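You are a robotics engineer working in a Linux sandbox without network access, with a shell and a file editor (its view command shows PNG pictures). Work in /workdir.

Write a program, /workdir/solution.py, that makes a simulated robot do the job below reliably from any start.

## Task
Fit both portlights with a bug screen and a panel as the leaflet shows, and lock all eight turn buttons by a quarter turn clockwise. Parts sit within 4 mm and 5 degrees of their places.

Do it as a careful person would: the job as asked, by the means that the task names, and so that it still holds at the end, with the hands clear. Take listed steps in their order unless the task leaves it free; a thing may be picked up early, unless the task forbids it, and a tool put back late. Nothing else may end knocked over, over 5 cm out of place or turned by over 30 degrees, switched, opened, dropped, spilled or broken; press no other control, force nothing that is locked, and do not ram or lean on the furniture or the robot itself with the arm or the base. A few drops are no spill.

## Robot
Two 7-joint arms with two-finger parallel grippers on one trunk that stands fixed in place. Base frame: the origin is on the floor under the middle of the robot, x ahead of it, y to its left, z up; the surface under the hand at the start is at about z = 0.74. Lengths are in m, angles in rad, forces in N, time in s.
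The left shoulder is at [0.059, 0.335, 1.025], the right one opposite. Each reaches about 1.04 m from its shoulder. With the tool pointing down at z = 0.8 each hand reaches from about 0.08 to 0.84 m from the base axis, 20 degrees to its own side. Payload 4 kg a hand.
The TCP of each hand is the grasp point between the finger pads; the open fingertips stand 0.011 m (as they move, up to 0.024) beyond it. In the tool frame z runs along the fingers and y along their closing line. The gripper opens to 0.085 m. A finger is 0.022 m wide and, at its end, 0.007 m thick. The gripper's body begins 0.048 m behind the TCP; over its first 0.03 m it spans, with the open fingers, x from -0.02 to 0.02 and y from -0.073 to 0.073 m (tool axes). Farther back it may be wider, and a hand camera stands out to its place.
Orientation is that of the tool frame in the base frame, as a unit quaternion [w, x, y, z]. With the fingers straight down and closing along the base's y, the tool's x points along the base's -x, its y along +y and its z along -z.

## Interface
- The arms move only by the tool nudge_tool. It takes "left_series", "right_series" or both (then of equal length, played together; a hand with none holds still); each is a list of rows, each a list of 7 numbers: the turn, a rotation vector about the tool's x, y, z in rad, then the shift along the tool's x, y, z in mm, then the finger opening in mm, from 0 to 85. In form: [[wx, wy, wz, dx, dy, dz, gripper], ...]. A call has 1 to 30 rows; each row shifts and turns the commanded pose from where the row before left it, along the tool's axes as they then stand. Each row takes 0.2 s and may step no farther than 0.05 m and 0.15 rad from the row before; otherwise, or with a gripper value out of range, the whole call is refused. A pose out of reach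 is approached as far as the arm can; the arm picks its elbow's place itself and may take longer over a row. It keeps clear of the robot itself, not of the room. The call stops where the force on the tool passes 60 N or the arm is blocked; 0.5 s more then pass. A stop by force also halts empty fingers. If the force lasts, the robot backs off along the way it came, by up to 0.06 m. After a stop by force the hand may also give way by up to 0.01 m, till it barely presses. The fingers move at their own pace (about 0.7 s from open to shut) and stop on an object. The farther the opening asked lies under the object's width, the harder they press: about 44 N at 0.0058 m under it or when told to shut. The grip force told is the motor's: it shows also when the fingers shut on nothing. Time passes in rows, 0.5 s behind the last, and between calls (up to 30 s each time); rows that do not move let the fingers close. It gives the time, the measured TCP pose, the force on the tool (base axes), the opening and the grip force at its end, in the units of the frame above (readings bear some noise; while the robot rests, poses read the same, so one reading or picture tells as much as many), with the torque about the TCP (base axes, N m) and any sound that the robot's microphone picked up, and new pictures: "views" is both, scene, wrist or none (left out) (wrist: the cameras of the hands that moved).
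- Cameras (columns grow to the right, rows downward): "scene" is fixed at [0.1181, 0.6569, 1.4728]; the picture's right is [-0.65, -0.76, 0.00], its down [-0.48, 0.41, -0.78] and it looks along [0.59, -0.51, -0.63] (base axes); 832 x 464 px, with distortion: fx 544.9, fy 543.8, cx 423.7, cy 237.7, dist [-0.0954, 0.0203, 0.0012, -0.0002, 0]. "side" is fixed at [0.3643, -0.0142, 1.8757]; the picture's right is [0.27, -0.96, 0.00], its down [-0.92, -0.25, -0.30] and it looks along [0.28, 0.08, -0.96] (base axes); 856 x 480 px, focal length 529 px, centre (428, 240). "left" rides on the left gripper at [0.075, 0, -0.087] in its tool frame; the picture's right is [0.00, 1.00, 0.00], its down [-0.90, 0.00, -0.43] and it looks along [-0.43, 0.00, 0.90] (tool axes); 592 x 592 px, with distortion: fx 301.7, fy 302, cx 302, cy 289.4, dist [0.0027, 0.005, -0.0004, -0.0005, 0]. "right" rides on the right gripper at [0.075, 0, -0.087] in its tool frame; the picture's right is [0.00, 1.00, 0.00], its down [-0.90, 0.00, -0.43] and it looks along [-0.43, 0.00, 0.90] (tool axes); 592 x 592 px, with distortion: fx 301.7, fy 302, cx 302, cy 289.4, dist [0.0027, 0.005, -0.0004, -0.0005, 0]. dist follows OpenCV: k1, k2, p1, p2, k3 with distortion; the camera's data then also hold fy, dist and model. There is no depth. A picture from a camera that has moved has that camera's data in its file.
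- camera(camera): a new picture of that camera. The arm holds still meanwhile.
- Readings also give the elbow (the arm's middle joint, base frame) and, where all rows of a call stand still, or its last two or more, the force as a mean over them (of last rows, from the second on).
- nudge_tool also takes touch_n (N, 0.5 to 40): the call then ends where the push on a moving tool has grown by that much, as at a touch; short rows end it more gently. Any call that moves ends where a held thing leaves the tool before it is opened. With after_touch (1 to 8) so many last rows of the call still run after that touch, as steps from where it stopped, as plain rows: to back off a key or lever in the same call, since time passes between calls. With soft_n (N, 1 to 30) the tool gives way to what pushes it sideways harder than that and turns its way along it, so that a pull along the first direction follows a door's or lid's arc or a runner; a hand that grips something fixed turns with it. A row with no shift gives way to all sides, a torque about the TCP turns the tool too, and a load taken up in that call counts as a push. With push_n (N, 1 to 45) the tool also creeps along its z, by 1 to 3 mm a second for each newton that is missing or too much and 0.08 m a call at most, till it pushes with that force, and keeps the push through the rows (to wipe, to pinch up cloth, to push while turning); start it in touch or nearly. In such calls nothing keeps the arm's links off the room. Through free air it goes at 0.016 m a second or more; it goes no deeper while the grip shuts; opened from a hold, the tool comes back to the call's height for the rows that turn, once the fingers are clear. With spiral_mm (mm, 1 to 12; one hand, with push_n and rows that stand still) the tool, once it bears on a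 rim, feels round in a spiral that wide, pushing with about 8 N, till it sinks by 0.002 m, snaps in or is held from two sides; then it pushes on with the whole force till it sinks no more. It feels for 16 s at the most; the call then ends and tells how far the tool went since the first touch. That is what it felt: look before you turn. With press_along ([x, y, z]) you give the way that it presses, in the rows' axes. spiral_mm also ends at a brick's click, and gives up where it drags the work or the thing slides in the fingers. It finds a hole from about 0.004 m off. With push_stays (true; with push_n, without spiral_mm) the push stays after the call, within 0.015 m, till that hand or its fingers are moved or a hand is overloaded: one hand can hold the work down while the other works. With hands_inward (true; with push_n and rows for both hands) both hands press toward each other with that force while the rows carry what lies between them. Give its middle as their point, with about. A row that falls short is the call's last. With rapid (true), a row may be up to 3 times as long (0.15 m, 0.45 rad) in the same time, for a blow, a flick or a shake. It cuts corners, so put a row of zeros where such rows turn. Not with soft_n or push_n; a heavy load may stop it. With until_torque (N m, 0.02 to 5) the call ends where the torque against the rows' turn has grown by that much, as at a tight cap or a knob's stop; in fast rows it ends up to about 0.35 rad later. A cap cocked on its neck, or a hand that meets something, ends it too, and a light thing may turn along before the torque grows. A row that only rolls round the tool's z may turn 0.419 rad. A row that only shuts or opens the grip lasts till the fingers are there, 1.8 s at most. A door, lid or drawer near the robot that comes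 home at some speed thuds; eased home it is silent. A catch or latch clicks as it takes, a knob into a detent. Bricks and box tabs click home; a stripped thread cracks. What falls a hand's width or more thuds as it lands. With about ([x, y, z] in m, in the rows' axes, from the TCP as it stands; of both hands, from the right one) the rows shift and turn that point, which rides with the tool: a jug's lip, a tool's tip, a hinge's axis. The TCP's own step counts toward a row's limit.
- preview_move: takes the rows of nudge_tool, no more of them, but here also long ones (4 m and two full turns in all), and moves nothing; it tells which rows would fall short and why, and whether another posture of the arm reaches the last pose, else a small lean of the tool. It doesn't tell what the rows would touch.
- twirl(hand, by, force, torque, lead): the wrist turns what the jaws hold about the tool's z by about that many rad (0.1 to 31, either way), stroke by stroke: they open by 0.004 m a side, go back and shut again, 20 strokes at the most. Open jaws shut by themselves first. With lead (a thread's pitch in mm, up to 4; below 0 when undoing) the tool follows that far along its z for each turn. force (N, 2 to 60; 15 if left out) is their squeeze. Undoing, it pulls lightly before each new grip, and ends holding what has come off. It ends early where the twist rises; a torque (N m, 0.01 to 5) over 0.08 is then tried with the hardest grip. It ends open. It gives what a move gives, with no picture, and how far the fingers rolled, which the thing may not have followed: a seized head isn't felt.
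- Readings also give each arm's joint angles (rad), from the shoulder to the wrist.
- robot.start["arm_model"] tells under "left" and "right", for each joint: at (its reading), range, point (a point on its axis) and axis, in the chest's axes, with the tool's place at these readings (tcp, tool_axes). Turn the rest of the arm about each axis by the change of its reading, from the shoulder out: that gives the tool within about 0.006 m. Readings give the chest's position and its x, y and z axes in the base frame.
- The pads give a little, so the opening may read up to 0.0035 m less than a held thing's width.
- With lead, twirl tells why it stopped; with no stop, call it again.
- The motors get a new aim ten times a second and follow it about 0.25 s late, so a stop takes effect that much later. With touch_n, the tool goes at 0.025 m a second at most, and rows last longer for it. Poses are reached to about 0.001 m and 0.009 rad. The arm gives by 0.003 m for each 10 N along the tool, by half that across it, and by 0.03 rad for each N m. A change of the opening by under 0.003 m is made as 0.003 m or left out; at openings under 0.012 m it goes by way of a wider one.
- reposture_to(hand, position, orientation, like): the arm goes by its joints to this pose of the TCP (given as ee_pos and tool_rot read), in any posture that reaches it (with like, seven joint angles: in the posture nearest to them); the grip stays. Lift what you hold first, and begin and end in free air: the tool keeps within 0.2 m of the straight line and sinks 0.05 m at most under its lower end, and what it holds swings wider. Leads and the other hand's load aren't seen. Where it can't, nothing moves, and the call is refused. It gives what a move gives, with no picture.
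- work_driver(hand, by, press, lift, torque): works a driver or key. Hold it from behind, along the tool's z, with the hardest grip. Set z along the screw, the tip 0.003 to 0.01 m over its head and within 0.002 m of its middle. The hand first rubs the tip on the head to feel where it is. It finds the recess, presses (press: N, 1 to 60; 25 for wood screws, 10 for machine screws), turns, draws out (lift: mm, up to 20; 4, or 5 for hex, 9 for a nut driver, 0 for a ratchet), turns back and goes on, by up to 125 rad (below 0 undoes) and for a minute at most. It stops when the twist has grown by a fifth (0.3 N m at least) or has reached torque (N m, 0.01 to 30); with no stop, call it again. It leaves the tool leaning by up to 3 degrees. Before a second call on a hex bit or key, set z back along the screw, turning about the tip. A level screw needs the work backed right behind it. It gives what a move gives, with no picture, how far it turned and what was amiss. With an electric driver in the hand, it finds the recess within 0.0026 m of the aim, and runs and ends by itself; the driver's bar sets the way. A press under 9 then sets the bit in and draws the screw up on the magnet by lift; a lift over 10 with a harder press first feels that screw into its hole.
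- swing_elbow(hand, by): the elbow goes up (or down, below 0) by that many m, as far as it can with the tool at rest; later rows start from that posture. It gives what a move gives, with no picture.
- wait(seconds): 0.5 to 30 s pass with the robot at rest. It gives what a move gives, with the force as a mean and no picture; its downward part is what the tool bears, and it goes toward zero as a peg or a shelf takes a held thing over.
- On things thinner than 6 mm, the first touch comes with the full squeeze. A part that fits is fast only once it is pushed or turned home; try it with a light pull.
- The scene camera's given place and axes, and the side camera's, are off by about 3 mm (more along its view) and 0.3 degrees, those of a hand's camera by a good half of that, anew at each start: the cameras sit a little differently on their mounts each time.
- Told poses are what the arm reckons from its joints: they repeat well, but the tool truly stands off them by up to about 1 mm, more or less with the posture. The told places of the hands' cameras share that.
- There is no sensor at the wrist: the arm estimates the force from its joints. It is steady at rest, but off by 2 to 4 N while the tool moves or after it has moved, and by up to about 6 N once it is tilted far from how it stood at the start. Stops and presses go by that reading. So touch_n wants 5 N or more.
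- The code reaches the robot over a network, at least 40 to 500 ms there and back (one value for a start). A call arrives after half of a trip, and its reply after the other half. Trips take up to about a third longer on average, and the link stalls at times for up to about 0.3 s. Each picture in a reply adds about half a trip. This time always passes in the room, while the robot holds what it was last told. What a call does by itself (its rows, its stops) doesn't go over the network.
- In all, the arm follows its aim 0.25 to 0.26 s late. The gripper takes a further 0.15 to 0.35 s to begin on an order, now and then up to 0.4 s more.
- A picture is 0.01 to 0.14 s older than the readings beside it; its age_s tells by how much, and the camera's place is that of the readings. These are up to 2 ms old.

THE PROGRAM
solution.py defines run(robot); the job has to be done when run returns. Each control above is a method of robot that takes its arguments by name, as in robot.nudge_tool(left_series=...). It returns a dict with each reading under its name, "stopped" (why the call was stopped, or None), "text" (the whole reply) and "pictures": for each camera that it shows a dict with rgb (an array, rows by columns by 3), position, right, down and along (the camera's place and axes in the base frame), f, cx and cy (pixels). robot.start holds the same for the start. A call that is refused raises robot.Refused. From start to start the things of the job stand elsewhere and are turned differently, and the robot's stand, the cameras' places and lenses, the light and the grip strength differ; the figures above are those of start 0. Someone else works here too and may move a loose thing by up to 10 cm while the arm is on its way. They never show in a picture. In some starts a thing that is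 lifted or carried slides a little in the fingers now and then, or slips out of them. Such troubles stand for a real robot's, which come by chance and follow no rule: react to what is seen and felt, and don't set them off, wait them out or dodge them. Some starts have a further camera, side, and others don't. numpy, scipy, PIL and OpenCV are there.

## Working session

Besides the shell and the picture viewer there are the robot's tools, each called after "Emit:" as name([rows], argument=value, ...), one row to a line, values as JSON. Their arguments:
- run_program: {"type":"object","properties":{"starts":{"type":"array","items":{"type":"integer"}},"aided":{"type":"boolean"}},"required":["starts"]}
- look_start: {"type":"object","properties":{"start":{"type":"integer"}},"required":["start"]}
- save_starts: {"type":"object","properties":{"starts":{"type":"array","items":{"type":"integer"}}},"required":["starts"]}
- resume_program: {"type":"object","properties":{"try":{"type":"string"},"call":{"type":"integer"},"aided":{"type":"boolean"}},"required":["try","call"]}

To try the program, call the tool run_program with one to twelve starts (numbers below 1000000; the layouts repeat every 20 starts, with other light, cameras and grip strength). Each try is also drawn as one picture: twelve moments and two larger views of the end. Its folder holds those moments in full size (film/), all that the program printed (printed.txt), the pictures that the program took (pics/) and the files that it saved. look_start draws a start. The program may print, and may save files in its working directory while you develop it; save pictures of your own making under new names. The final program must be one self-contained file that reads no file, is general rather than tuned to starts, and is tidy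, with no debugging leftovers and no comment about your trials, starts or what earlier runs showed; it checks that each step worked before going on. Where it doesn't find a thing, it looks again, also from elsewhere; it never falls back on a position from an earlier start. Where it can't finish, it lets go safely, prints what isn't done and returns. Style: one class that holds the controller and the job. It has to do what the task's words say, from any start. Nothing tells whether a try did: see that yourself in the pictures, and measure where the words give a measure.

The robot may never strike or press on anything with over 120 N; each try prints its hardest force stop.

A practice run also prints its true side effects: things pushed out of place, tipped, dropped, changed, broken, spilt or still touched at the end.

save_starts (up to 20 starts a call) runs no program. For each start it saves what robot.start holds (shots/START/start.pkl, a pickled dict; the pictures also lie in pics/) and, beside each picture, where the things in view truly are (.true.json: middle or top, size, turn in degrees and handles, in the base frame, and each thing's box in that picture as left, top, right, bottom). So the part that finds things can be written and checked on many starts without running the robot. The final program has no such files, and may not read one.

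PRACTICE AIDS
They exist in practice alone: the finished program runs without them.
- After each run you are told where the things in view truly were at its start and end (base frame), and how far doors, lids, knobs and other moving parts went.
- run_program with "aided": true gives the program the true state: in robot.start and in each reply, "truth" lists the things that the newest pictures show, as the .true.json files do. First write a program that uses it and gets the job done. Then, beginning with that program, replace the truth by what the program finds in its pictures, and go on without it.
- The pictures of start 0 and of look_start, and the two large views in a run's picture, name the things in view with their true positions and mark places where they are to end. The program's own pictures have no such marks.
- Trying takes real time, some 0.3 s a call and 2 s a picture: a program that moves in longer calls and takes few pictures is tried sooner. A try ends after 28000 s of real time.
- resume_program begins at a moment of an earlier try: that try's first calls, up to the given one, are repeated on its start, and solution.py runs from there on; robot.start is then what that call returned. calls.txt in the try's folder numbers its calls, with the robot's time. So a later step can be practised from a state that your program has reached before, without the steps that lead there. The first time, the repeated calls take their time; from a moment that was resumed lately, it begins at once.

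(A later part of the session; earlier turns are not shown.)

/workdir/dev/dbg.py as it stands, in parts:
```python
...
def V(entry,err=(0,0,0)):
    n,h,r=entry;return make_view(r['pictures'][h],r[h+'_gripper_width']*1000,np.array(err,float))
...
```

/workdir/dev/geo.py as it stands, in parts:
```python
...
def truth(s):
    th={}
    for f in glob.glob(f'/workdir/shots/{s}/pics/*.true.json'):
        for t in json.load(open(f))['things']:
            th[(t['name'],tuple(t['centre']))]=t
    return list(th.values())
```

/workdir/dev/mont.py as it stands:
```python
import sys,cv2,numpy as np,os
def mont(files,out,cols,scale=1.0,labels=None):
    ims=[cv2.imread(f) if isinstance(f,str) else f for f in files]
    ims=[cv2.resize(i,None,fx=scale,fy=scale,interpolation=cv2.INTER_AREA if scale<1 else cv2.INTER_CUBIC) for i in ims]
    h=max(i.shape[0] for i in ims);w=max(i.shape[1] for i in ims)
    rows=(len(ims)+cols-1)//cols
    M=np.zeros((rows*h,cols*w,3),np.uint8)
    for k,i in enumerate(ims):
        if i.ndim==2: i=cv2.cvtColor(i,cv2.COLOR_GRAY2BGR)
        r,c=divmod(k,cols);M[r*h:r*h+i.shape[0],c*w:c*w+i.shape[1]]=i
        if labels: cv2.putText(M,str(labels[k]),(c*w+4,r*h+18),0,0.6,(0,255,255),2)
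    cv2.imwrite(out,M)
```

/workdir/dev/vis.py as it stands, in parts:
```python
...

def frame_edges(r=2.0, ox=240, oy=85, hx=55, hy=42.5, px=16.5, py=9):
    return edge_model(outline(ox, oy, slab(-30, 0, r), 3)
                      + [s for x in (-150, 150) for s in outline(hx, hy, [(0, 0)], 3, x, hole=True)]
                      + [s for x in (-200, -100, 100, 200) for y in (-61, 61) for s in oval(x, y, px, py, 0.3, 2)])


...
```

```bash
cd /workdir; python - <<'E'
import sys;sys.path.insert(0,'dev')
from geo import *
for s in range(20):
    T=truth(s)
    st=pickle.load(open(f'shots/{s}/start.pkl','rb'))
    out=[]
    for t in sorted(T,key=lambda t:t['name']):
        if 'button' in t['name']:
            if t['name'].startswith('first'): out.append(f"b1 {t['centre'][:2]}")
            continue
        out.append(f"{t['name'][:5]} {t['centre'][:2]} {t.get('yaw')}")
    print(s,'S' if 'side' in st['pictures'] else '-',st['left_joint angles'][6],st['right_joint angles'][6],' | '.join(out))
print(truth(0)[:3])
E
```

```text
0 S 2.824 2.48 beige [0.636, 0.433] -91.0 | blue  [0.664, -0.331] 45.0 | bug s [0.872, 0.474] 102.0 | bug s [0.966, -0.261] -133.0 | b1 [0.599, 0.27]
1 S 2.574 2.484 beige [0.617, 0.334] -83.0 | blue  [0.639, -0.423] -97.0 | bug s [0.825, 0.335] -137.0 | bug s [0.866, -0.327] -134.0 | b1 [0.599, 0.17]
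2 S -2.419 2.548 beige [0.68, 0.312] -76.0 | blue  [0.641, -0.423] -162.0 | bug s [0.852, 0.325] 6.0 | bug s [0.839, -0.418] -106.0
3 S -2.354 2.468 beige [0.647, 0.398] -91.0 | blue  [0.621, -0.373] -94.0 | bug s [0.896, 0.433] 37.0 | bug s [0.896, -0.268] 172.0
4 S 2.581 2.45 beige [0.663, 0.424] -137.0 | blue  [0.621, -0.353] 83.0 | bug s [0.886, 0.374] 107.0 | bug s [0.834, -0.275] -62.0 | b1 [0.599, 0.27]
5 S 2.363 2.51 beige [0.679, 0.427] -143.0 | blue  [0.654, -0.386] 161.0 | bug s [0.889, 0.387] 177.0 | bug s [0.854, -0.339] 20.0 | b1 [0.599, 0.27]
6 S 2.478 2.517 beige [0.64, 0.316] -102.0 | blue  [0.653, -0.381] -167.0 | bug s [0.86, 0.289] -135.0 | bug s [0.84, -0.393] -15.0 | b1 [0.599, 0.17]
7 S 2.717 2.47 beige [0.65, 0.329] 175.0 | blue  [0.659, -0.388] 104.0 | bug s [0.823, 0.339] 103.0 | bug s [0.925, -0.3] 95.0 | b1 [0.599, 0.17]
8 S 2.536 2.512 beige [0.657, 0.436] -83.0 | blue  [0.618, -0.291] -85.0 | bug s [0.953, 0.325] -79.0 | bug s [0.799, -0.328] 78.0 | b1 [0.599, 0.27]
9 S 2.515 -2.695 beige [0.629, 0.201] -83.0 | blue  [0.638, -0.509] -97.0 | bug s [0.914, 0.126] 46.0 | bug s [0.805, -0.508] 179.0 | b1 [0.599, 0.07]
10 S 2.585 2.501 beige [0.637, 0.348] 177.0 | blue  [0.635, -0.326] 174.0 | bug s [0.848, 0.276] 75.0 | bug s [0.829, -0.378] -84.0 | b1 [0.599, 0.22]
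11 S 2.546 2.416 beige [0.723, 0.311] -93.0 | blue  [0.65, -0.406] -61.0 | bug s [0.934, 0.316] 105.0 | bug s [0.823, -0.368] 84.0 | b1 [0.599, 0.17]
12 S 2.436 2.506 beige [0.66, 0.408] -95.0 | blue  [0.61, -0.384] 11.0 | bug s [0.93, 0.451] 150.0 | bug s [0.819, -0.203] -19.0 | b1 [0.599, 0.27] | portl [0.876, 0.16] -92.0
13 S 2.407 2.45 beige [0.605, 0.27] -89.0 | blue  [0.658, -0.442] -101.0 | bug s [0.846, 0.198] 89.0 | bug s [0.839, -0.493] -1.0 | b1 [0.599, 0.12]
14 S -2.302 2.44 beige [0.638, 0.41] -178.0 | blue  [0.684, -0.407] 89.0 | bug s [0.833, 0.445] 21.0 | bug s [0.909, -0.232] 7.0
15 S 2.494 -2.637 beige [0.607, 0.271] -90.0 | blue  [0.645, -0.486] -26.0 | bug s [0.826, 0.208] 172.0 | bug s [0.864, -0.436] -61.0 | b1 [0.599, 0.12]
16 S 2.679 2.487 beige [0.634, 0.41] 14.0 | blue  [0.648, -0.358] -117.0 | bug s [0.92, 0.366] -113.0 | bug s [0.932, -0.301] 172.0 | b1 [0.599, 0.27]
17 S 2.506 2.482 beige [0.648, 0.409] 77.0 | blue  [0.617, -0.313] 106.0 | bug s [0.896, 0.446] 53.0 | bug s [0.899, -0.335] -129.0 | b1 [0.599, 0.27]
18 S 2.302 2.494 beige [0.646, 0.365] 70.0 | blue  [0.666, -0.322] 165.0 | bug s [0.876, 0.393] 40.0 | bug s [0.92, -0.295] -48.0 | b1 [0.599, 0.22]
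19 S 2.534 2.466 beige [0.597, 0.276] -96.0 | blue  [0.635, -0.541] -77.0 | bug s [0.849, 0.282] -34.0 | bug s [0.836, -0.472] -125.0 | b1 [0.599, 0.12]
[{'name': 'bug screen', 'centre': [0.872, 0.474, 0.75], 'size': [0.108, 0.083, 0.021], 'yaw': 102.0, 'tilt': 0, 'foot_top_z': [0.74, 0.761], 'box': [382, 394, 432, 431]}, {'name': 'blue window panel', 'centre': [0.664, -0.331, 0.753], 'size': [0.164, 0.154, 0.026], 'yaw': 45.0, 'tilt': 0, 'foot_top_z': [0.74, 0.766], 'box': [-3, 312, 11, 342]}, {'name': 'bug screen', 'centre': [0.966, -0.261, 0.75], 'size': [0.108, 0.083, 0.021], 'yaw': -133.0, 'tilt': 0, 'foot_top_z': [0.74, 0.761], 'box': [23, 421, 61, 442]}]
```

```bash
cd /workdir/dev; sed -i 's/def frame_edges(r=2.0, ox=240, oy=85, hx=55, hy=42.5, px=16.5, py=9)/def frame_edges(r=2.5, ox=241, oy=85, hx=54.9, hy=42.45, px=16.3, py=8.3)/' vis.py; python - <<'E'
from dbg import *
L=pickle.load(open('../runs/003_start0/log.pkl','rb'));M=pickle.load(open('../runs/005_start0/log.pkl','rb'))
ims=[]
for e in (M[3],M[11],M[19],L[12]):
    v=V(e);im=v.rgb[...,::-1].astype(np.uint8)[60:420]
    ims.append(im)
mont(ims,'m1.png',2,1.3)
E
```

```text
(no output)
```

View /workdir/dev/m1.png

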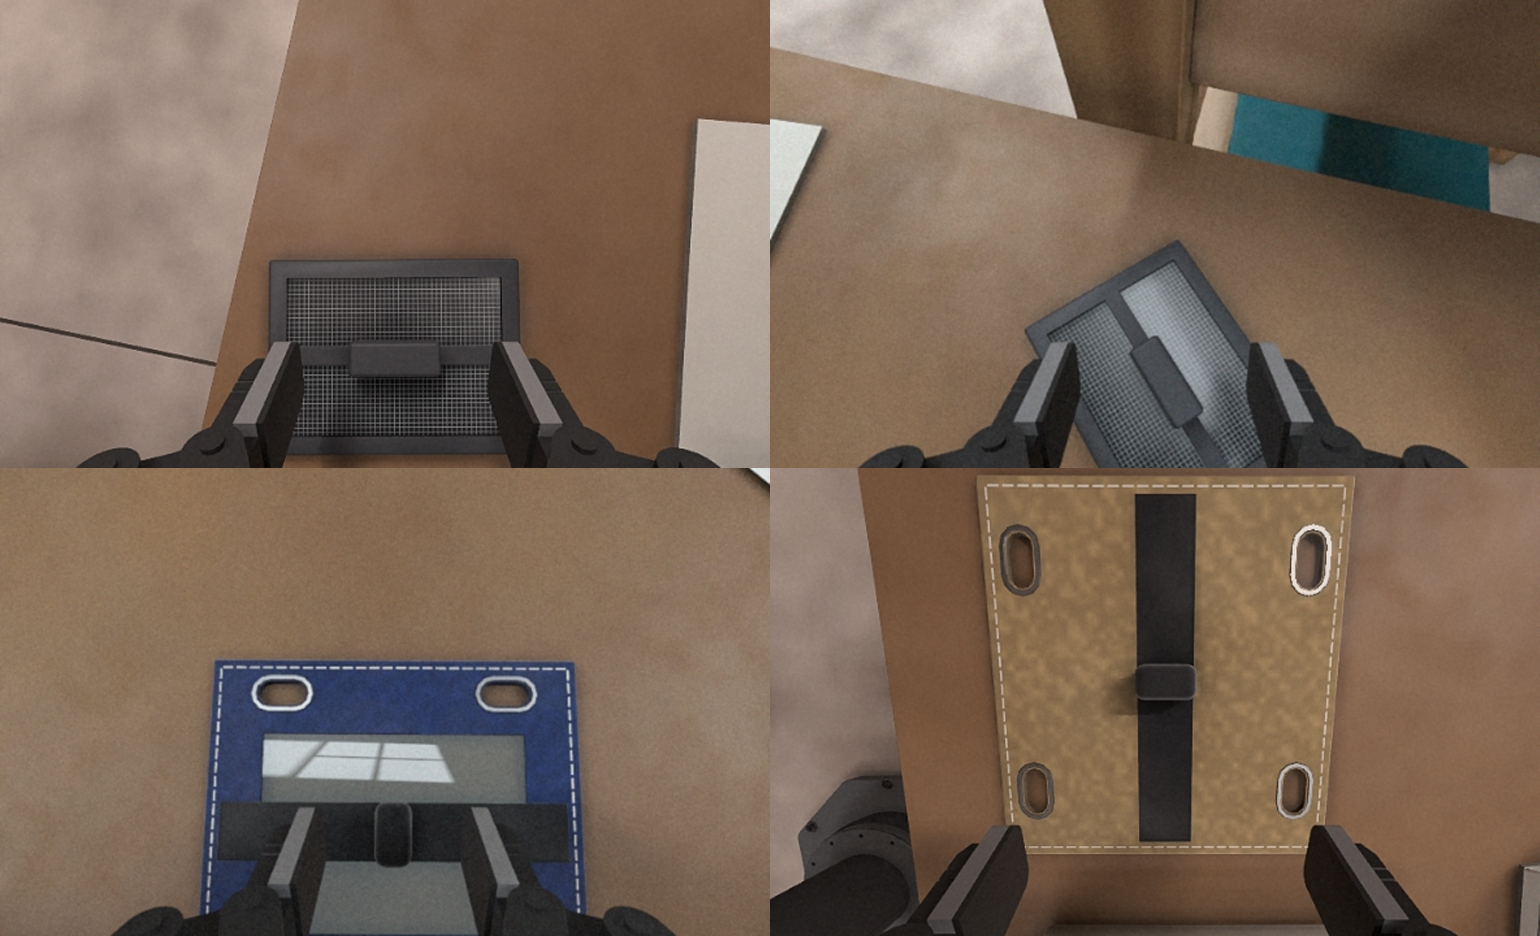

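```bash
cd /workdir; cp solution.py dev/proto005.py; cat > solution.py <<'E'
import numpy as np, pickle
from scipy.spatial.transform import Rotation as Rot
def tool(psi,lean):
    return Rot.from_rotvec([0,0,psi])*Rot.from_rotvec([0,-lean,0])*Rot.from_rotvec([np.pi,0,0])
def run(robot):
    log=[]
    for h,sg in(('left',1),('right',-1)):
        x,y,z,w=tool(0,0.6).as_quat()
        try:
            r=robot.reposture_to(hand=h,position=[0.54,0.33*sg,1.08],orientation=[w,x,y,z],like=[0,0.1,0,1.6,0,0.7,0])
            print(h,r['time_s'],r[h+'_ee_pos'],r[h+'_tool_rot'],r[h+'_joint angles'],r[h+'_force'],r['stopped'])
        except robot.Refused as e: print('refused',e)
    r=robot.nudge_tool(left_series=[[0]*6+[85]],right_series=[[0]*6+[85]],views='wrist')
    pickle.dump(r,open('survey.pkl','wb'))
E
```

```text
(no output)
```

Emit:
run_program(starts=[1,2,3,4,5,6,7,8,9,10])

```text
start 1: the program ran to its end; ended at 17 s after 3 calls; force stops 0; side effects: none; picture: runs/006_start1/film.png
truly, at the start (base frame, m): bug screen middle [0.825, 0.335, 0.75], turned -137.0 degrees; blue window panel middle [0.639, -0.423, 0.753], turned -97.0 degrees; bug screen middle [0.866, -0.327, 0.75], turned -134.0 degrees; beige shade panel middle [0.617, 0.334, 0.753], turned -83.0 degrees; first portlight turn button middle [0.599, 0.17, 0.782], turned to 0.0 degrees (shut 0.0, open 90.0); second portlight turn button middle [0.599, 0.07, 0.782], turned to 0.0 degrees (shut 0.0, open 90.0); fifth portlight turn button middle [0.599, -0.13, 0.782], turned to 0.0 degrees (shut 0.0, open 90.0); sixth portlight turn button middle [0.599, -0.23, 0.782], turned to 0.0 degrees (shut 0.0, open 90.0); third portlight turn button middle [0.721, 0.17, 0.782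], turned to 0.0 degrees (shut 0.0, open 90.0); fourth portlight turn button middle [0.721, 0.07, 0.782], turned to 0.0 degrees (shut 0.0, open 90.0); seventh portlight turn button middle [0.721, -0.13, 0.782], turned to 0.0 degrees (shut 0.0, open 90.0); eighth portlight turn button middle [0.721, -0.23, 0.782], turned to 0.0 degrees (shut 0.0, open 90.0)
truly, at the end (base frame, m): bug screen middle [0.825, 0.335, 0.75], turned -137.0 degrees; blue window panel middle [0.639, -0.423, 0.753], turned -97.0 degrees; bug screen middle [0.866, -0.327, 0.75], turned -134.0 degrees; beige shade panel middle [0.617, 0.334, 0.753], turned -83.0 degrees; sixth portlight turn button middle [0.599, -0.23, 0.782], turned to 0.0 degrees (shut 0.0, open 90.0); first portlight turn button middle [0.599, 0.17, 0.782], turned to 0.0 degrees (shut 0.0, open 90.0); eighth portlight turn button middle [0.721, -0.23, 0.782], turned to 0.0 degrees (shut 0.0, open 90.0); fifth portlight turn button middle [0.599, -0.13, 0.782], turned to 0.0 degrees (shut 0.0, open 90.0); third portlight turn button middle [0.721, 0.17, 0.782], turned to 0.0 degrees (shut 0.0, open 90.0); seventh portlight turn button middle [0.721, -0.13, 0.782], turned to 0.0 degrees (shut 0.0, open 90.0); second portlight turn button middle [0.599, 0.07, 0.782], turned to 0.0 degrees (shut 0.0, open 90.0); fourth portlight turn button middle [0.721, 0.07, 0.782], turned to 0.0 degrees (shut 0.0, open 90.0)
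truly, parts that move: first portlight turn button turns from 0 (shut) to 90 (open) degrees: 0 at the start, 0 to 0 on the way, 0 at the end; second portlight turn button turns from 0 (shut) to 90 (open) degrees: 0 at the start, 0 to 0 on the way, 0 at the end; fifth portlight turn button turns from 0 (shut) to 90 (open) degrees: 0 at the start, 0 to 0 on the way, 0 at the end; sixth portlight turn button turns from 0 (shut) to 90 (open) degrees: 0 at the start, 0 to 0 on the way, 0 at the end; third portlight turn button turns from 0 (shut) to 90 (open) degrees: 0 at the start, 0 to 0 on the way, 0 at the end; fourth portlight turn button turns from 0 (shut) to 90 (open) degrees: 0 at the start, 0 to 0 on the way, 0 at the end; seventh portlight turn button turns from 0 (shut) to 90 (open) degrees: 0 at the start, 0 to 0 on the way, 0 at the end; eighth portlight turn button turns from 0 (shut) to 90 (open) degrees: 0 at the start, 0 to 0 on the way, 0 at the end
left 8.3 [0.5401, 0.33, 1.0802] [-0.001, 0.955, -0.003, 0.296] [-0.239, 0.033, -0.243, 1.895, 0.014, 0.614, -0.003] [0.0, -0.2, 1.1] None
right 16.3 [0.5402, -0.3306, 1.0799] [0.001, 0.955, -0.002, 0.297] [-0.209, 0.031, -0.209, 1.899, 0.014, 0.609, -0.012] [-1.1, 0.4, -1.8] None

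start 2: the program ran to its end; ended at 18 s after 3 calls; force stops 0; side effects: none; picture: runs/006_start2/film.png
truly, at the start (base frame, m): bug screen middle [0.852, 0.325, 0.75], turned 6.0 degrees; blue window panel middle [0.641, -0.423, 0.753], turned -162.0 degrees; bug screen middle [0.839, -0.418, 0.75], turned -106.0 degrees; beige shade panel middle [0.68, 0.312, 0.753], turned -76.0 degrees; sixth portlight turn button middle [0.599, -0.23, 0.782], turned to 0.0 degrees (shut 0.0, open 90.0); fifth portlight turn button middle [0.599, -0.13, 0.782], turned to 0.0 degrees (shut 0.0, open 90.0); eighth portlight turn button middle [0.721, -0.23, 0.782], turned to 0.0 degrees (shut 0.0, open 90.0); seventh portlight turn button middle [0.721, -0.13, 0.782], turned to 0.0 degrees (shut 0.0, open 90.0)
truly, at the end (base frame, m): bug screen middle [0.852, 0.325, 0.75], turned 6.0 degrees; blue window panel middle [0.641, -0.423, 0.753], turned -162.0 degrees; bug screen middle [0.839, -0.418, 0.75], turned -106.0 degrees; beige shade panel middle [0.68, 0.312, 0.753], turned -76.0 degrees; sixth portlight turn button middle [0.599, -0.23, 0.782], turned to 0.0 degrees (shut 0.0, open 90.0); first portlight turn button middle [0.599, 0.17, 0.782], turned to 0.0 degrees (shut 0.0, open 90.0); eighth portlight turn button middle [0.721, -0.23, 0.782], turned to 0.0 degrees (shut 0.0, open 90.0); fifth portlight turn button middle [0.599, -0.13, 0.782], turned to 0.0 degrees (shut 0.0, open 90.0); third portlight turn button middle [0.721, 0.17, 0.782], turned to 0.0 degrees (shut 0.0, open 90.0); second portlight turn button middle [0.599, 0.07, 0.782], turned to 0.0 degrees (shut 0.0, open 90.0); seventh portlight turn button middle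 [0.721, -0.13, 0.782], turned to 0.0 degrees (shut 0.0, open 90.0); fourth portlight turn button middle [0.721, 0.07, 0.782], turned to 0.0 degrees (shut 0.0, open 90.0)
truly, parts that move: sixth portlight turn button turns from 0 (shut) to 90 (open) degrees: 0 at the start, 0 to 0 on the way, 0 at the end; fifth portlight turn button turns from 0 (shut) to 90 (open) degrees: 0 at the start, 0 to 0 on the way, 0 at the end; eighth portlight turn button turns from 0 (shut) to 90 (open) degrees: 0 at the start, 0 to 0 on the way, 0 at the end; seventh portlight turn button turns from 0 (shut) to 90 (open) degrees: 0 at the start, 0 to 0 on the way, 0 at the end; first portlight turn button turns from 0 (shut) to 90 (open) degrees: 0 at the start, 0 to 0 on the way, 0 at the end; third portlight turn button turns from 0 (shut) to 90 (open) degrees: 0 at the start, 0 to 0 on the way, 0 at the end; second portlight turn button turns from 0 (shut) to 90 (open) degrees: 0 at the start, 0 to 0 on the way, 0 at the end; fourth portlight turn button turns from 0 (shut) to 90 (open) degrees: 0 at the start, 0 to 0 on the way, 0 at the end
left 7.9 [0.5399, 0.3302, 1.0797] [-0.001, 0.955, 0.0, 0.296] [-0.243, 0.033, -0.244, 1.897, 0.016, 0.611, -0.01] [0.1, -2.0, -0.1] None
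right 16.3 [0.5401, -0.33, 1.0796] [0.001, 0.955, 0.002, 0.296] [-0.391, 0.04, -0.4, 1.892, 0.03, 0.613, -0.017] [-0.5, 0.4, -0.7] None

start 3: the program ran to its end; ended at 16 s after 3 calls; force stops 0; side effects: none; picture: runs/006_start3/film.png
truly, at the start (base frame, m): bug screen middle [0.896, 0.433, 0.75], turned 37.0 degrees; blue window panel middle [0.621, -0.373, 0.753], turned -94.0 degrees; bug screen middle [0.896, -0.268, 0.75], turned 172.0 degrees; beige shade panel middle [0.647, 0.398, 0.753], turned -91.0 degrees; sixth portlight turn button middle [0.599, -0.13, 0.782], turned to 0.0 degrees (shut 0.0, open 90.0); fifth portlight turn button middle [0.599, -0.03, 0.782], turned to 0.0 degrees (shut 0.0, open 90.0); eighth portlight turn button middle [0.721, -0.13, 0.782], turned to 0.0 degrees (shut 0.0, open 90.0); seventh portlight turn button middle [0.721, -0.03, 0.782], turned to 0.0 degrees (shut 0.0, open 90.0)
truly, at the end (base frame, m): bug screen middle [0.896, 0.433, 0.75], turned 37.0 degrees; blue window panel middle [0.621, -0.373, 0.753], turned -94.0 degrees; bug screen middle [0.896, -0.268, 0.75], turned 172.0 degrees; beige shade panel middle [0.647, 0.398, 0.753], turned -91.0 degrees; first portlight turn button middle [0.599, 0.27, 0.782], turned to 0.0 degrees (shut 0.0, open 90.0); second portlight turn button middle [0.599, 0.17, 0.782], turned to 0.0 degrees (shut 0.0, open 90.0); third portlight turn button middle [0.721, 0.27, 0.782], turned to 0.0 degrees (shut 0.0, open 90.0); sixth portlight turn button middle [0.599, -0.13, 0.782], turned to 0.0 degrees (shut 0.0, open 90.0); fourth portlight turn button middle [0.721, 0.17, 0.782], turned to 0.0 degrees (shut 0.0, open 90.0);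 eighth portlight turn button middle [0.721, -0.13, 0.782], turned to 0.0 degrees (shut 0.0, open 90.0); fifth portlight turn button middle [0.599, -0.03, 0.782], turned to 0.0 degrees (shut 0.0, open 90.0)
truly, parts that move: sixth portlight turn button turns from 0 (shut) to 90 (open) degrees: 0 at the start, 0 to 0 on the way, 0 at the end; fifth portlight turn button turns from 0 (shut) to 90 (open) degrees: 0 at the start, 0 to 0 on the way, 0 at the end; eighth portlight turn button turns from 0 (shut) to 90 (open) degrees: 0 at the start, 0 to 0 on the way, 0 at the end; seventh portlight turn button turns from 0 (shut) to 90 (open) degrees: 0 at the start, 0 to 0 on the way, 0 at the end; first portlight turn button turns from 0 (shut) to 90 (open) degrees: 0 at the start, 0 to 0 on the way, 0 at the end; third portlight turn button turns from 0 (shut) to 90 (open) degrees: 0 at the start, 0 to 0 on the way, 0 at the end; fourth portlight turn button turns from 0 (shut) to 90 (open) degrees: 0 at the start, 0 to 0 on the way, 0 at the end; second portlight turn button turns from 0 (shut) to 90 (open) degrees: 0 at the start, 0 to 0 on the way, 0 at the end
left 7.5 [0.5397, 0.33, 1.0795] [-0.001, 0.955, 0.001, 0.296] [-0.356, 0.038, -0.365, 1.894, 0.031, 0.613, -0.028] [-0.2, -0.4, 1.0] None
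right 15.4 [0.5399, -0.3302, 1.0799] [0.0, 0.956, -0.001, 0.295] [-0.328, 0.037, -0.335, 1.894, 0.023, 0.614, -0.019] [-0.5, 0.4, 1.9] None

start 4: the program ran to its end; ended at 17 s after 3 calls; force stops 0; side effects: none; picture: runs/006_start4/film.png
truly, at the start (base frame, m): bug screen middle [0.886, 0.374, 0.75], turned 107.0 degrees; blue window panel middle [0.621, -0.353, 0.753], turned 83.0 degrees; bug screen middle [0.834, -0.275, 0.75], turned -62.0 degrees; beige shade panel middle [0.663, 0.424, 0.753], turned -137.0 degrees; sixth portlight turn button middle [0.599, -0.13, 0.782], turned to 0.0 degrees (shut 0.0, open 90.0); first portlight turn button middle [0.599, 0.27, 0.782], turned to 0.0 degrees (shut 0.0, open 90.0); fifth portlight turn button middle [0.599, -0.03, 0.782], turned to 0.0 degrees (shut 0.0, open 90.0); second portlight turn button middle [0.599, 0.17, 0.782], turned to 0.0 degrees (shut 0.0, open 90.0); third portlight turn button middle [0.721, 0.27, 0.782], turned to 0.0 degrees (shut 0.0, open 90.0); eighth portlight turn button middle [0.721, -0.13, 0.782], turned to 0.0 degrees (shut 0.0, open 90.0); fourth portlight turn button middle [0.721, 0.17, 0.782], turned to 0.0 degrees (shut 0.0, open 90.0); seventh portlight turn button middle [0.721, -0.03, 0.782], turned to 0.0 degrees (shut 0.0, open 90.0)
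truly, at the end (base frame, m): bug screen middle [0.886, 0.374, 0.75], turned 107.0 degrees; blue window panel middle [0.621, -0.353, 0.753], turned 83.0 degrees; bug screen middle [0.834, -0.275, 0.75], turned -62.0 degrees; beige shade panel middle [0.663, 0.424, 0.753], turned -137.0 degrees; first portlight turn button middle [0.599, 0.27, 0.782], turned to 0.0 degrees (shut 0.0, open 90.0); second portlight turn button middle [0.599, 0.17, 0.782], turned to 0.0 degrees (shut 0.0, open 90.0); third portlight turn button middle [0.721, 0.27, 0.782], turned to 0.0 degrees (shut 0.0, open 90.0); sixth portlight turn button middle [0.599, -0.13, 0.782], turned to 0.0 degrees (shut 0.0, open 90.0); fourth portlight turn button middle [0.721, 0.17, 0.782], turned to 0.0 degrees (shut 0.0, open 90.0); eighth portlight turn button middle [0.721, -0.13, 0.782], turned to 0.0 degrees (shut 0.0, open 90.0); fifth portlight turn button middle [0.599, -0.03, 0.782], turned to 0.0 degrees (shut 0.0, open 90.0)
truly, parts that move: sixth portlight turn button turns from 0 (shut) to 90 (open) degrees: 0 at the start, 0 to 0 on the way, 0 at the end; first portlight turn button turns from 0 (shut) to 90 (open) degrees: 0 at the start, 0 to 0 on the way, 0 at the end; fifth portlight turn button turns from 0 (shut) to 90 (open) degrees: 0 at the start, 0 to 0 on the way, 0 at the end; second portlight turn button turns from 0 (shut) to 90 (open) degrees: 0 at the start, 0 to 0 on the way, 0 at the end; third portlight turn button turns from 0 (shut) to 90 (open) degrees: 0 at the start, 0 to 0 on the way, 0 at the end; eighth portlight turn button turns from 0 (shut) to 90 (open) degrees: 0 at the start, 0 to 0 on the way, 0 at the end; fourth portlight turn button turns from 0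 (shut) to 90 (open) degrees: 0 at the start, 0 to 0 on the way, 0 at the end; seventh portlight turn button turns from 0 (shut) to 90 (open) degrees: 0 at the start, 0 to 0 on the way, 0 at the end
left 8.2 [0.5397, 0.3298, 1.0796] [-0.001, 0.956, 0.0, 0.294] [-0.37, 0.04, -0.382, 1.892, 0.038, 0.616, -0.031] [-0.1, 1.2, -0.2] None
right 16.1 [0.5403, -0.33, 1.0794] [0.0, 0.956, 0.002, 0.295] [-0.195, 0.033, -0.195, 1.895, 0.009, 0.614, 0.0] [0.0, 1.9, -2.2] None

start 5: the program ran to its end; ended at 17 s after 3 calls; force stops 0; side effects: none; picture: runs/006_start5/film.png
truly, at the start (base frame, m): bug screen middle [0.889, 0.387, 0.75], turned 177.0 degrees; blue window panel middle [0.654, -0.386, 0.753], turned 161.0 degrees; bug screen middle [0.854, -0.339, 0.75], turned 20.0 degrees; beige shade panel middle [0.679, 0.427, 0.753], turned -143.0 degrees; second portlight turn button middle [0.599, 0.17, 0.782], turned to 0.0 degrees (shut 0.0, open 90.0); sixth portlight turn button middle [0.599, -0.13, 0.782], turned to 0.0 degrees (shut 0.0, open 90.0); first portlight turn button middle [0.599, 0.27, 0.782], turned to 0.0 degrees (shut 0.0, open 90.0); fifth portlight turn button middle [0.599, -0.03, 0.782], turned to 0.0 degrees (shut 0.0, open 90.0); eighth portlight turn button middle [0.721, -0.13, 0.782], turned to 0.0 degrees (shut 0.0, open 90.0); fourth portlight turn button middle [0.721, 0.17, 0.782], turned to 0.0 degrees (shut 0.0, open 90.0); third portlight turn button middle [0.721, 0.27, 0.782], turned to 0.0 degrees (shut 0.0, open 90.0); seventh portlight turn button middle [0.721, -0.03, 0.782], turned to 0.0 degrees (shut 0.0, open 90.0)
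truly, at the end (base frame, m): bug screen middle [0.889, 0.387, 0.75], turned 177.0 degrees; blue window panel middle [0.654, -0.386, 0.753], turned 161.0 degrees; bug screen middle [0.854, -0.339, 0.75], turned 20.0 degrees; beige shade panel middle [0.679, 0.427, 0.753], turned -143.0 degrees; first portlight turn button middle [0.599, 0.27, 0.782], turned to 0.0 degrees (shut 0.0, open 90.0); second portlight turn button middle [0.599, 0.17, 0.782], turned to 0.0 degrees (shut 0.0, open 90.0); third portlight turn button middle [0.721, 0.27, 0.782], turned to 0.0 degrees (shut 0.0, open 90.0); sixth portlight turn button middle [0.599, -0.13, 0.782], turned to 0.0 degrees (shut 0.0, open 90.0); fourth portlight turn button middle [0.721, 0.17, 0.782], turned to 0.0 degrees (shut 0.0, open 90.0); eighth portlight turn button middle [0.721, -0.13, 0.782], turned to 0.0 degrees (shut 0.0, open 90.0); fifth portlight turn button middle [0.599, -0.03, 0.782], turned to 0.0 degrees (shut 0.0, open 90.0)
truly, parts that move: second portlight turn button turns from 0 (shut) to 90 (open) degrees: 0 at the start, 0 to 0 on the way, 0 at the end; sixth portlight turn button turns from 0 (shut) to 90 (open) degrees: 0 at the start, 0 to 0 on the way, 0 at the end; first portlight turn button turns from 0 (shut) to 90 (open) degrees: 0 at the start, 0 to 0 on the way, 0 at the end; fifth portlight turn button turns from 0 (shut) to 90 (open) degrees: 0 at the start, 0 to 0 on the way, 0 at the end; eighth portlight turn button turns from 0 (shut) to 90 (open) degrees: 0 at the start, 0 to 0 on the way, 0 at the end; fourth portlight turn button turns from 0 (shut) to 90 (open) degrees: 0 at the start, 0 to 0 on the way, 0 at the end; third portlight turn button turns from 0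 (shut) to 90 (open) degrees: 0 at the start, 0 to 0 on the way, 0 at the end; seventh portlight turn button turns from 0 (shut) to 90 (open) degrees: 0 at the start, 0 to 0 on the way, 0 at the end
left 7.7 [0.5402, 0.3304, 1.0803] [-0.001, 0.956, 0.0, 0.295] [-0.367, 0.04, -0.377, 1.89, 0.035, 0.616, -0.026] [-0.9, -0.3, -0.7] None
right 15.8 [0.5399, -0.3304, 1.08] [0.001, 0.955, 0.0, 0.297] [-0.265, 0.033, -0.269, 1.897, 0.019, 0.611, -0.012] [0.0, 0.6, 2.2] None

start 6: the program ran to its end; ended at 17 s after 3 calls; force stops 0; side effects: none; picture: runs/006_start6/film.png
truly, at the start (base frame, m): bug screen middle [0.86, 0.289, 0.75], turned -135.0 degrees; blue window panel middle [0.653, -0.381, 0.753], turned -167.0 degrees; bug screen middle [0.84, -0.393, 0.75], turned -15.0 degrees; beige shade panel middle [0.64, 0.316, 0.753], turned -102.0 degrees; second portlight turn button middle [0.599, 0.07, 0.782], turned to 0.0 degrees (shut 0.0, open 90.0); first portlight turn button middle [0.599, 0.17, 0.782], turned to 0.0 degrees (shut 0.0, open 90.0); fifth portlight turn button middle [0.599, -0.13, 0.782], turned to 0.0 degrees (shut 0.0, open 90.0); sixth portlight turn button middle [0.599, -0.23, 0.782], turned to 0.0 degrees (shut 0.0, open 90.0); fourth portlight turn button middle [0.721, 0.07, 0.782], turned to 0.0 degrees (shut 0.0, open 90.0); third portlight turn button middle [0.721, 0.17, 0.782], turned to 0.0 degrees (shut 0.0, open 90.0); seventh portlight turn button middle [0.721, -0.13, 0.782], turned to 0.0 degrees (shut 0.0, open 90.0); eighth portlight turn button middle [0.721, -0.23, 0.782], turned to 0.0 degrees (shut 0.0, open 90.0)
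truly, at the end (base frame, m): bug screen middle [0.86, 0.289, 0.75], turned -135.0 degrees; blue window panel middle [0.653, -0.381, 0.753], turned -167.0 degrees; bug screen middle [0.84, -0.393, 0.75], turned -15.0 degrees; beige shade panel middle [0.64, 0.316, 0.753], turned -102.0 degrees; sixth portlight turn button middle [0.599, -0.23, 0.782], turned to 0.0 degrees (shut 0.0, open 90.0); first portlight turn button middle [0.599, 0.17, 0.782], turned to 0.0 degrees (shut 0.0, open 90.0); eighth portlight turn button middle [0.721, -0.23, 0.782], turned to 0.0 degrees (shut 0.0, open 90.0); fifth portlight turn button middle [0.599, -0.13, 0.782], turned to 0.0 degrees (shut 0.0, open 90.0); third portlight turn button middle [0.721, 0.17, 0.782], turned to 0.0 degrees (shut 0.0, open 90.0); second portlight turn button middle [0.599, 0.07, 0.782], turned to 0.0 degrees (shut 0.0, open 90.0); seventh portlight turn button middle [0.721, -0.13, 0.782], turned to 0.0 degrees (shut 0.0, open 90.0); fourth portlight turn button middle [0.721, 0.07, 0.782], turned to 0.0 degrees (shut 0.0, open 90.0)
truly, parts that move: second portlight turn button turns from 0 (shut) to 90 (open) degrees: 0 at the start, 0 to 0 on the way, 0 at the end; first portlight turn button turns from 0 (shut) to 90 (open) degrees: 0 at the start, 0 to 0 on the way, 0 at the end; fifth portlight turn button turns from 0 (shut) to 90 (open) degrees: 0 at the start, 0 to 0 on the way, 0 at the end; sixth portlight turn button turns from 0 (shut) to 90 (open) degrees: 0 at the start, 0 to 0 on the way, 0 at the end; fourth portlight turn button turns from 0 (shut) to 90 (open) degrees: 0 at the start, 0 to 0 on the way, 0 at the end; third portlight turn button turns from 0 (shut) to 90 (open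) degrees: 0 at the start, 0 to 0 on the way, 0 at the end; seventh portlight turn button turns from 0 (shut) to 90 (open) degrees: 0 at the start, 0 to 0 on the way, 0 at the end; eighth portlight turn button turns from 0 (shut) to 90 (open) degrees: 0 at the start, 0 to 0 on the way, 0 at the end
left 8.0 [0.5397, 0.3301, 1.0797] [0.001, 0.955, -0.002, 0.296] [-0.197, 0.031, -0.195, 1.899, 0.003, 0.613, 0.005] [1.0, -1.3, -1.6] None
right 16.1 [0.5405, -0.3299, 1.0798] [0.001, 0.955, 0.001, 0.296] [-0.222, 0.033, -0.227, 1.897, 0.019, 0.611, -0.014] [-0.2, 1.6, -0.2] None

start 7: the program ran to its end; ended at 17 s after 3 calls; force stops 0; side effects: none; picture: runs/006_start7/film.png
truly, at the start (base frame, m): bug screen middle [0.823, 0.339, 0.75], turned 103.0 degrees; blue window panel middle [0.659, -0.388, 0.753], turned 104.0 degrees; bug screen middle [0.925, -0.3, 0.75], turned 95.0 degrees; beige shade panel middle [0.65, 0.329, 0.753], turned 175.0 degrees; sixth portlight turn button middle [0.599, -0.23, 0.782], turned to 0.0 degrees (shut 0.0, open 90.0); fifth portlight turn button middle [0.599, -0.13, 0.782], turned to 0.0 degrees (shut 0.0, open 90.0); first portlight turn button middle [0.599, 0.17, 0.782], turned to 0.0 degrees (shut 0.0, open 90.0); eighth portlight turn button middle [0.721, -0.23, 0.782], turned to 0.0 degrees (shut 0.0, open 90.0); second portlight turn button middle [0.599, 0.07, 0.782], turned to 0.0 degrees (shut 0.0, open 90.0); seventh portlight turn button middle [0.721, -0.13, 0.782], turned to 0.0 degrees (shut 0.0, open 90.0); third portlight turn button middle [0.721, 0.17, 0.782], turned to 0.0 degrees (shut 0.0, open 90.0); fourth portlight turn button middle [0.721, 0.07, 0.782], turned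 to 0.0 degrees (shut 0.0, open 90.0)
truly, at the end (base frame, m): bug screen middle [0.823, 0.339, 0.75], turned 103.0 degrees; blue window panel middle [0.659, -0.388, 0.753], turned 104.0 degrees; bug screen middle [0.925, -0.3, 0.75], turned 95.0 degrees; beige shade panel middle [0.65, 0.329, 0.753], turned 175.0 degrees; sixth portlight turn button middle [0.599, -0.23, 0.782], turned to 0.0 degrees (shut 0.0, open 90.0); first portlight turn button middle [0.599, 0.17, 0.782], turned to 0.0 degrees (shut 0.0, open 90.0); eighth portlight turn button middle [0.721, -0.23, 0.782], turned to 0.0 degrees (shut 0.0, open 90.0); fifth portlight turn button middle [0.599, -0.13, 0.782], turned to 0.0 degrees (shut 0.0, open 90.0); third portlight turn button middle [0.721, 0.17, 0.782], turned to 0.0 degrees (shut 0.0, open 90.0); second portlight turn button middle [0.599, 0.07, 0.782], turned to 0.0 degrees (shut 0.0, open 90.0); seventh portlight turn button middle [0.721, -0.13, 0.782], turned to 0.0 degrees (shut 0.0, open 90.0); fourth portlight turn button middle [0.721, 0.07, 0.782], turned to 0.0 degrees (shut 0.0, open 90.0)
truly, parts that move: sixth portlight turn button turns from 0 (shut) to 90 (open) degrees: 0 at the start, 0 to 0 on the way, 0 at the end; fifth portlight turn button turns from 0 (shut) to 90 (open) degrees: 0 at the start, 0 to 0 on the way, 0 at the end; first portlight turn button turns from 0 (shut) to 90 (open) degrees: 0 at the start, 0 to 0 on the way, 0 at the end; eighth portlight turn button turns from 0 (shut) to 90 (open) degrees: 0 at the start, 0 to 0 on the way, 0 at the end; second portlight turn button turns from 0 (shut) to 90 (open) degrees: 0 at the start, 0 to 0 on the way, 0 at the end; seventh portlight turn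 button turns from 0 (shut) to 90 (open) degrees: 0 at the start, 0 to 0 on the way, 0 at the end; third portlight turn button turns from 0 (shut) to 90 (open) degrees: 0 at the start, 0 to 0 on the way, 0 at the end; fourth portlight turn button turns from 0 (shut) to 90 (open) degrees: 0 at the start, 0 to 0 on the way, 0 at the end
left 8.6 [0.5401, 0.3295, 1.0794] [0.001, 0.955, 0.003, 0.296] [-0.197, 0.033, -0.199, 1.899, 0.009, 0.611, -0.01] [1.2, 1.0, -1.1] None
right 16.5 [0.5402, -0.3296, 1.0798] [0.002, 0.955, -0.001, 0.296] [-0.279, 0.035, -0.288, 1.895, 0.026, 0.613, -0.021] [-1.9, 1.1, 1.4] None

start 8: the program ran to its end; ended at 19 s after 3 calls; force stops 0; side effects: none; picture: runs/006_start8/film.png
truly, at the start (base frame, m): bug screen middle [0.953, 0.325, 0.75], turned -79.0 degrees; blue window panel middle [0.618, -0.291, 0.753], turned -85.0 degrees; bug screen middle [0.799, -0.328, 0.75], turned 78.0 degrees; beige shade panel middle [0.657, 0.436, 0.753], turned -83.0 degrees; second portlight turn button middle [0.599, 0.17, 0.782], turned to 0.0 degrees (shut 0.0, open 90.0); sixth portlight turn button middle [0.599, -0.13, 0.782], turned to 0.0 degrees (shut 0.0, open 90.0); first portlight turn button middle [0.599, 0.27, 0.782], turned to 0.0 degrees (shut 0.0, open 90.0); fifth portlight turn button middle [0.599, -0.03, 0.782], turned to 0.0 degrees (shut 0.0, open 90.0); eighth portlight turn button middle [0.721, -0.13, 0.782], turned to 0.0 degrees (shut 0.0, open 90.0); fourth portlight turn button middle [0.721, 0.17, 0.782], turned to 0.0 degrees (shut 0.0, open 90.0); seventh portlight turn button middle [0.721, -0.03, 0.782], turned to 0.0 degrees (shut 0.0, open 90.0); third portlight turn button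 middle [0.721, 0.27, 0.782], turned to 0.0 degrees (shut 0.0, open 90.0)
truly, at the end (base frame, m): bug screen middle [0.953, 0.325, 0.75], turned -79.0 degrees; blue window panel middle [0.618, -0.291, 0.753], turned -85.0 degrees; bug screen middle [0.799, -0.328, 0.75], turned 78.0 degrees; beige shade panel middle [0.657, 0.436, 0.753], turned -83.0 degrees; first portlight turn button middle [0.599, 0.27, 0.782], turned to 0.0 degrees (shut 0.0, open 90.0); second portlight turn button middle [0.599, 0.17, 0.782], turned to 0.0 degrees (shut 0.0, open 90.0); third portlight turn button middle [0.721, 0.27, 0.782], turned to 0.0 degrees (shut 0.0, open 90.0); sixth portlight turn button middle [0.599, -0.13, 0.782], turned to 0.0 degrees (shut 0.0, open 90.0); fourth portlight turn button middle [0.721, 0.17, 0.782], turned to 0.0 degrees (shut 0.0, open 90.0); eighth portlight turn button middle [0.721, -0.13, 0.782], turned to 0.0 degrees (shut 0.0, open 90.0); fifth portlight turn button middle [0.599, -0.03, 0.782], turned to 0.0 degrees (shut 0.0, open 90.0)
truly, parts that move: second portlight turn button turns from 0 (shut) to 90 (open) degrees: 0 at the start, 0 to 0 on the way, 0 at the end; sixth portlight turn button turns from 0 (shut) to 90 (open) degrees: 0 at the start, 0 to 0 on the way, 0 at the end; first portlight turn button turns from 0 (shut) to 90 (open) degrees: 0 at the start, 0 to 0 on the way, 0 at the end; fifth portlight turn button turns from 0 (shut) to 90 (open) degrees: 0 at the start, 0 to 0 on the way, 0 at the end; eighth portlight turn button turns from 0 (shut) to 90 (open) degrees: 0 at the start, 0 to 0 on the way, 0 at the end; fourth portlight turn button turns from 0 (shut) to 90 (open) degrees: 0 at the start,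 0 to 0 on the way, 0 at the end; seventh portlight turn button turns from 0 (shut) to 90 (open) degrees: 0 at the start, 0 to 0 on the way, 0 at the end; third portlight turn button turns from 0 (shut) to 90 (open) degrees: 0 at the start, 0 to 0 on the way, 0 at the end
left 8.3 [0.54, 0.3299, 1.0799] [0.0, 0.955, -0.002, 0.296] [-0.194, 0.03, -0.192, 1.899, 0.0, 0.613, 0.007] [-0.3, 0.7, 3.1] None
right 16.8 [0.5406, -0.3299, 1.0799] [0.002, 0.956, 0.002, 0.295] [-0.162, 0.031, -0.166, 1.895, 0.017, 0.616, -0.01] [0.7, 1.1, -0.5] None

start 9: the program ran to its end; ended at 17 s after 3 calls; force stops 0; side effects: none; picture: runs/006_start9/film.png
truly, at the start (base frame, m): bug screen middle [0.914, 0.126, 0.75], turned 46.0 degrees; blue window panel middle [0.638, -0.509, 0.753], turned -97.0 degrees; bug screen middle [0.805, -0.508, 0.75], turned 179.0 degrees; beige shade panel middle [0.629, 0.201, 0.753], turned -83.0 degrees; sixth portlight turn button middle [0.599, -0.33, 0.782], turned to 0.0 degrees (shut 0.0, open 90.0); fifth portlight turn button middle [0.599, -0.23, 0.782], turned to 0.0 degrees (shut 0.0, open 90.0); first portlight turn button middle [0.599, 0.07, 0.782], turned to 0.0 degrees (shut 0.0, open 90.0); second portlight turn button middle [0.599, -0.03, 0.782], turned to 0.0 degrees (shut 0.0, open 90.0); eighth portlight turn button middle [0.721, -0.33, 0.782], turned to 0.0 degrees (shut 0.0, open 90.0); third portlight turn button middle [0.721, 0.07, 0.782], turned to 0.0 degrees (shut 0.0, open 90.0); seventh portlight turn button middle [0.721, -0.23, 0.782], turned to 0.0 degrees (shut 0.0, open 90.0); fourth portlight turn button middle [0.721, -0.03, 0.782], turned to 0.0 degrees (shut 0.0, open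 90.0)
truly, at the end (base frame, m): bug screen middle [0.914, 0.126, 0.75], turned 46.0 degrees; blue window panel middle [0.638, -0.509, 0.753], turned -97.0 degrees; bug screen middle [0.805, -0.508, 0.75], turned 179.0 degrees; beige shade panel middle [0.629, 0.201, 0.753], turned -83.0 degrees; sixth portlight turn button middle [0.599, -0.33, 0.782], turned to 0.0 degrees (shut 0.0, open 90.0); fifth portlight turn button middle [0.599, -0.23, 0.782], turned to 0.0 degrees (shut 0.0, open 90.0); eighth portlight turn button middle [0.721, -0.33, 0.782], turned to 0.0 degrees (shut 0.0, open 90.0); seventh portlight turn button middle [0.721, -0.23, 0.782], turned to 0.0 degrees (shut 0.0, open 90.0); first portlight turn button middle [0.599, 0.07, 0.782], turned to 0.0 degrees (shut 0.0, open 90.0); second portlight turn button middle [0.599, -0.03, 0.782], turned to 0.0 degrees (shut 0.0, open 90.0); third portlight turn button middle [0.721, 0.07, 0.782], turned to 0.0 degrees (shut 0.0, open 90.0)
truly, parts that move: sixth portlight turn button turns from 0 (shut) to 90 (open) degrees: 0 at the start, 0 to 0 on the way, 0 at the end; fifth portlight turn button turns from 0 (shut) to 90 (open) degrees: 0 at the start, 0 to 0 on the way, 0 at the end; first portlight turn button turns from 0 (shut) to 90 (open) degrees: 0 at the start, 0 to 0 on the way, 0 at the end; second portlight turn button turns from 0 (shut) to 90 (open) degrees: 0 at the start, 0 to 0 on the way, 0 at the end; eighth portlight turn button turns from 0 (shut) to 90 (open) degrees: 0 at the start, 0 to 0 on the way, 0 at the end; third portlight turn button turns from 0 (shut) to 90 (open) degrees: 0 at the start, 0 to 0 on the way, 0 at the end; seventh portlight turn button turns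 from 0 (shut) to 90 (open) degrees: 0 at the start, 0 to 0 on the way, 0 at the end; fourth portlight turn button turns from 0 (shut) to 90 (open) degrees: 0 at the start, 0 to 0 on the way, 0 at the end
left 8.1 [0.5398, 0.3298, 1.0801] [0.0, 0.955, -0.002, 0.296] [-0.159, 0.03, -0.157, 1.899, 0.002, 0.614, 0.007] [0.5, 0.1, 0.1] None
right 16.6 [0.5395, -0.3301, 1.0798] [-0.001, 0.956, 0.001, 0.295] [-0.096, 0.028, -0.091, 1.901, -0.003, 0.614, 0.01] [-1.6, 2.5, -1.4] None

start 10: the program ran to its end; ended at 17 s after 3 calls; force stops 0; side effects: none; picture: runs/006_start10/film.png
truly, at the start (base frame, m): bug screen middle [0.848, 0.276, 0.75], turned 75.0 degrees; blue window panel middle [0.635, -0.326, 0.753], turned 174.0 degrees; bug screen middle [0.829, -0.378, 0.75], turned -84.0 degrees; beige shade panel middle [0.637, 0.348, 0.753], turned 177.0 degrees; sixth portlight turn button middle [0.599, -0.18, 0.782], turned to 0.0 degrees (shut 0.0, open 90.0); fifth portlight turn button middle [0.599, -0.08, 0.782], turned to 0.0 degrees (shut 0.0, open 90.0); eighth portlight turn button middle [0.721, -0.18, 0.782], turned to 0.0 degrees (shut 0.0, open 90.0); seventh portlight turn button middle [0.721, -0.08, 0.782], turned to 0.0 degrees (shut 0.0, open 90.0); first portlight turn button middle [0.599, 0.22, 0.782], turned to 0.0 degrees (shut 0.0, open 90.0); second portlight turn button middle [0.599, 0.12, 0.782], turned to 0.0 degrees (shut 0.0, open 90.0); third portlight turn button middle [0.721, 0.22, 0.782], turned to 0.0 degrees (shut 0.0, open 90.0); fourth portlight turn button middle [0.721, 0.12, 0.782], turned to 0.0 degrees (shut 0.0, open 90.0)
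truly, at the end (base frame, m): bug screen middle [0.848, 0.276, 0.75], turned 75.0 degrees; blue window panel middle [0.635, -0.326, 0.753], turned 174.0 degrees; bug screen middle [0.829, -0.378, 0.75], turned -84.0 degrees; beige shade panel middle [0.637, 0.348, 0.753], turned 177.0 degrees; first portlight turn button middle [0.599, 0.22, 0.782], turned to 0.0 degrees (shut 0.0, open 90.0); sixth portlight turn button middle [0.599, -0.18, 0.782], turned to 0.0 degrees (shut 0.0, open 90.0); third portlight turn button middle [0.721, 0.22, 0.782], turned to 0.0 degrees (shut 0.0, open 90.0); second portlight turn button middle [0.599, 0.12, 0.782], turned to 0.0 degrees (shut 0.0, open 90.0); eighth portlight turn button middle [0.721, -0.18, 0.782], turned to 0.0 degrees (shut 0.0, open 90.0); fifth portlight turn button middle [0.599, -0.08, 0.782], turned to 0.0 degrees (shut 0.0, open 90.0); fourth portlight turn button middle [0.721, 0.12, 0.782], turned to 0.0 degrees (shut 0.0, open 90.0); seventh portlight turn button middle [0.721, -0.08, 0.782], turned to 0.0 degrees (shut 0.0, open 90.0)
truly, parts that move: sixth portlight turn button turns from 0 (shut) to 90 (open) degrees: 0 at the start, 0 to 0 on the way, 0 at the end; fifth portlight turn button turns from 0 (shut) to 90 (open) degrees: 0 at the start, 0 to 0 on the way, 0 at the end; eighth portlight turn button turns from 0 (shut) to 90 (open) degrees: 0 at the start, 0 to 0 on the way, 0 at the end; seventh portlight turn button turns from 0 (shut) to 90 (open) degrees: 0 at the start, 0 to 0 on the way, 0 at the end; first portlight turn button turns from 0 (shut) to 90 (open) degrees: 0 at the start, 0 to 0 on the way, 0 at the end; second portlight turn button turns from 0 (shut) to 90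 (open) degrees: 0 at the start, 0 to 0 on the way, 0 at the end; third portlight turn button turns from 0 (shut) to 90 (open) degrees: 0 at the start, 0 to 0 on the way, 0 at the end; fourth portlight turn button turns from 0 (shut) to 90 (open) degrees: 0 at the start, 0 to 0 on the way, 0 at the end
left 8.3 [0.5402, 0.3299, 1.0803] [0.0, 0.955, 0.001, 0.296] [-0.209, 0.031, -0.211, 1.897, 0.01, 0.614, -0.009] [-0.5, -2.7, 0.5] None
right 16.3 [0.5394, -0.3301, 1.0793] [0.0, 0.955, -0.002, 0.296] [-0.215, 0.031, -0.216, 1.901, 0.012, 0.609, -0.012] [0.7, 1.1, -0.3] None
```

```bash
cd /workdir/dev; python - <<'E'
from dbg import *
ims=[]
for s in range(1,11):
    r=pickle.load(open(f'../runs/006_start{s}/survey.pkl','rb'))
    for h in('left','right'): ims.append(r['pictures'][h]['rgb'][:440,:,::-1].copy())
mont(ims[:16],'m1.png',4,0.62)
E
```

```text
(no output)
```

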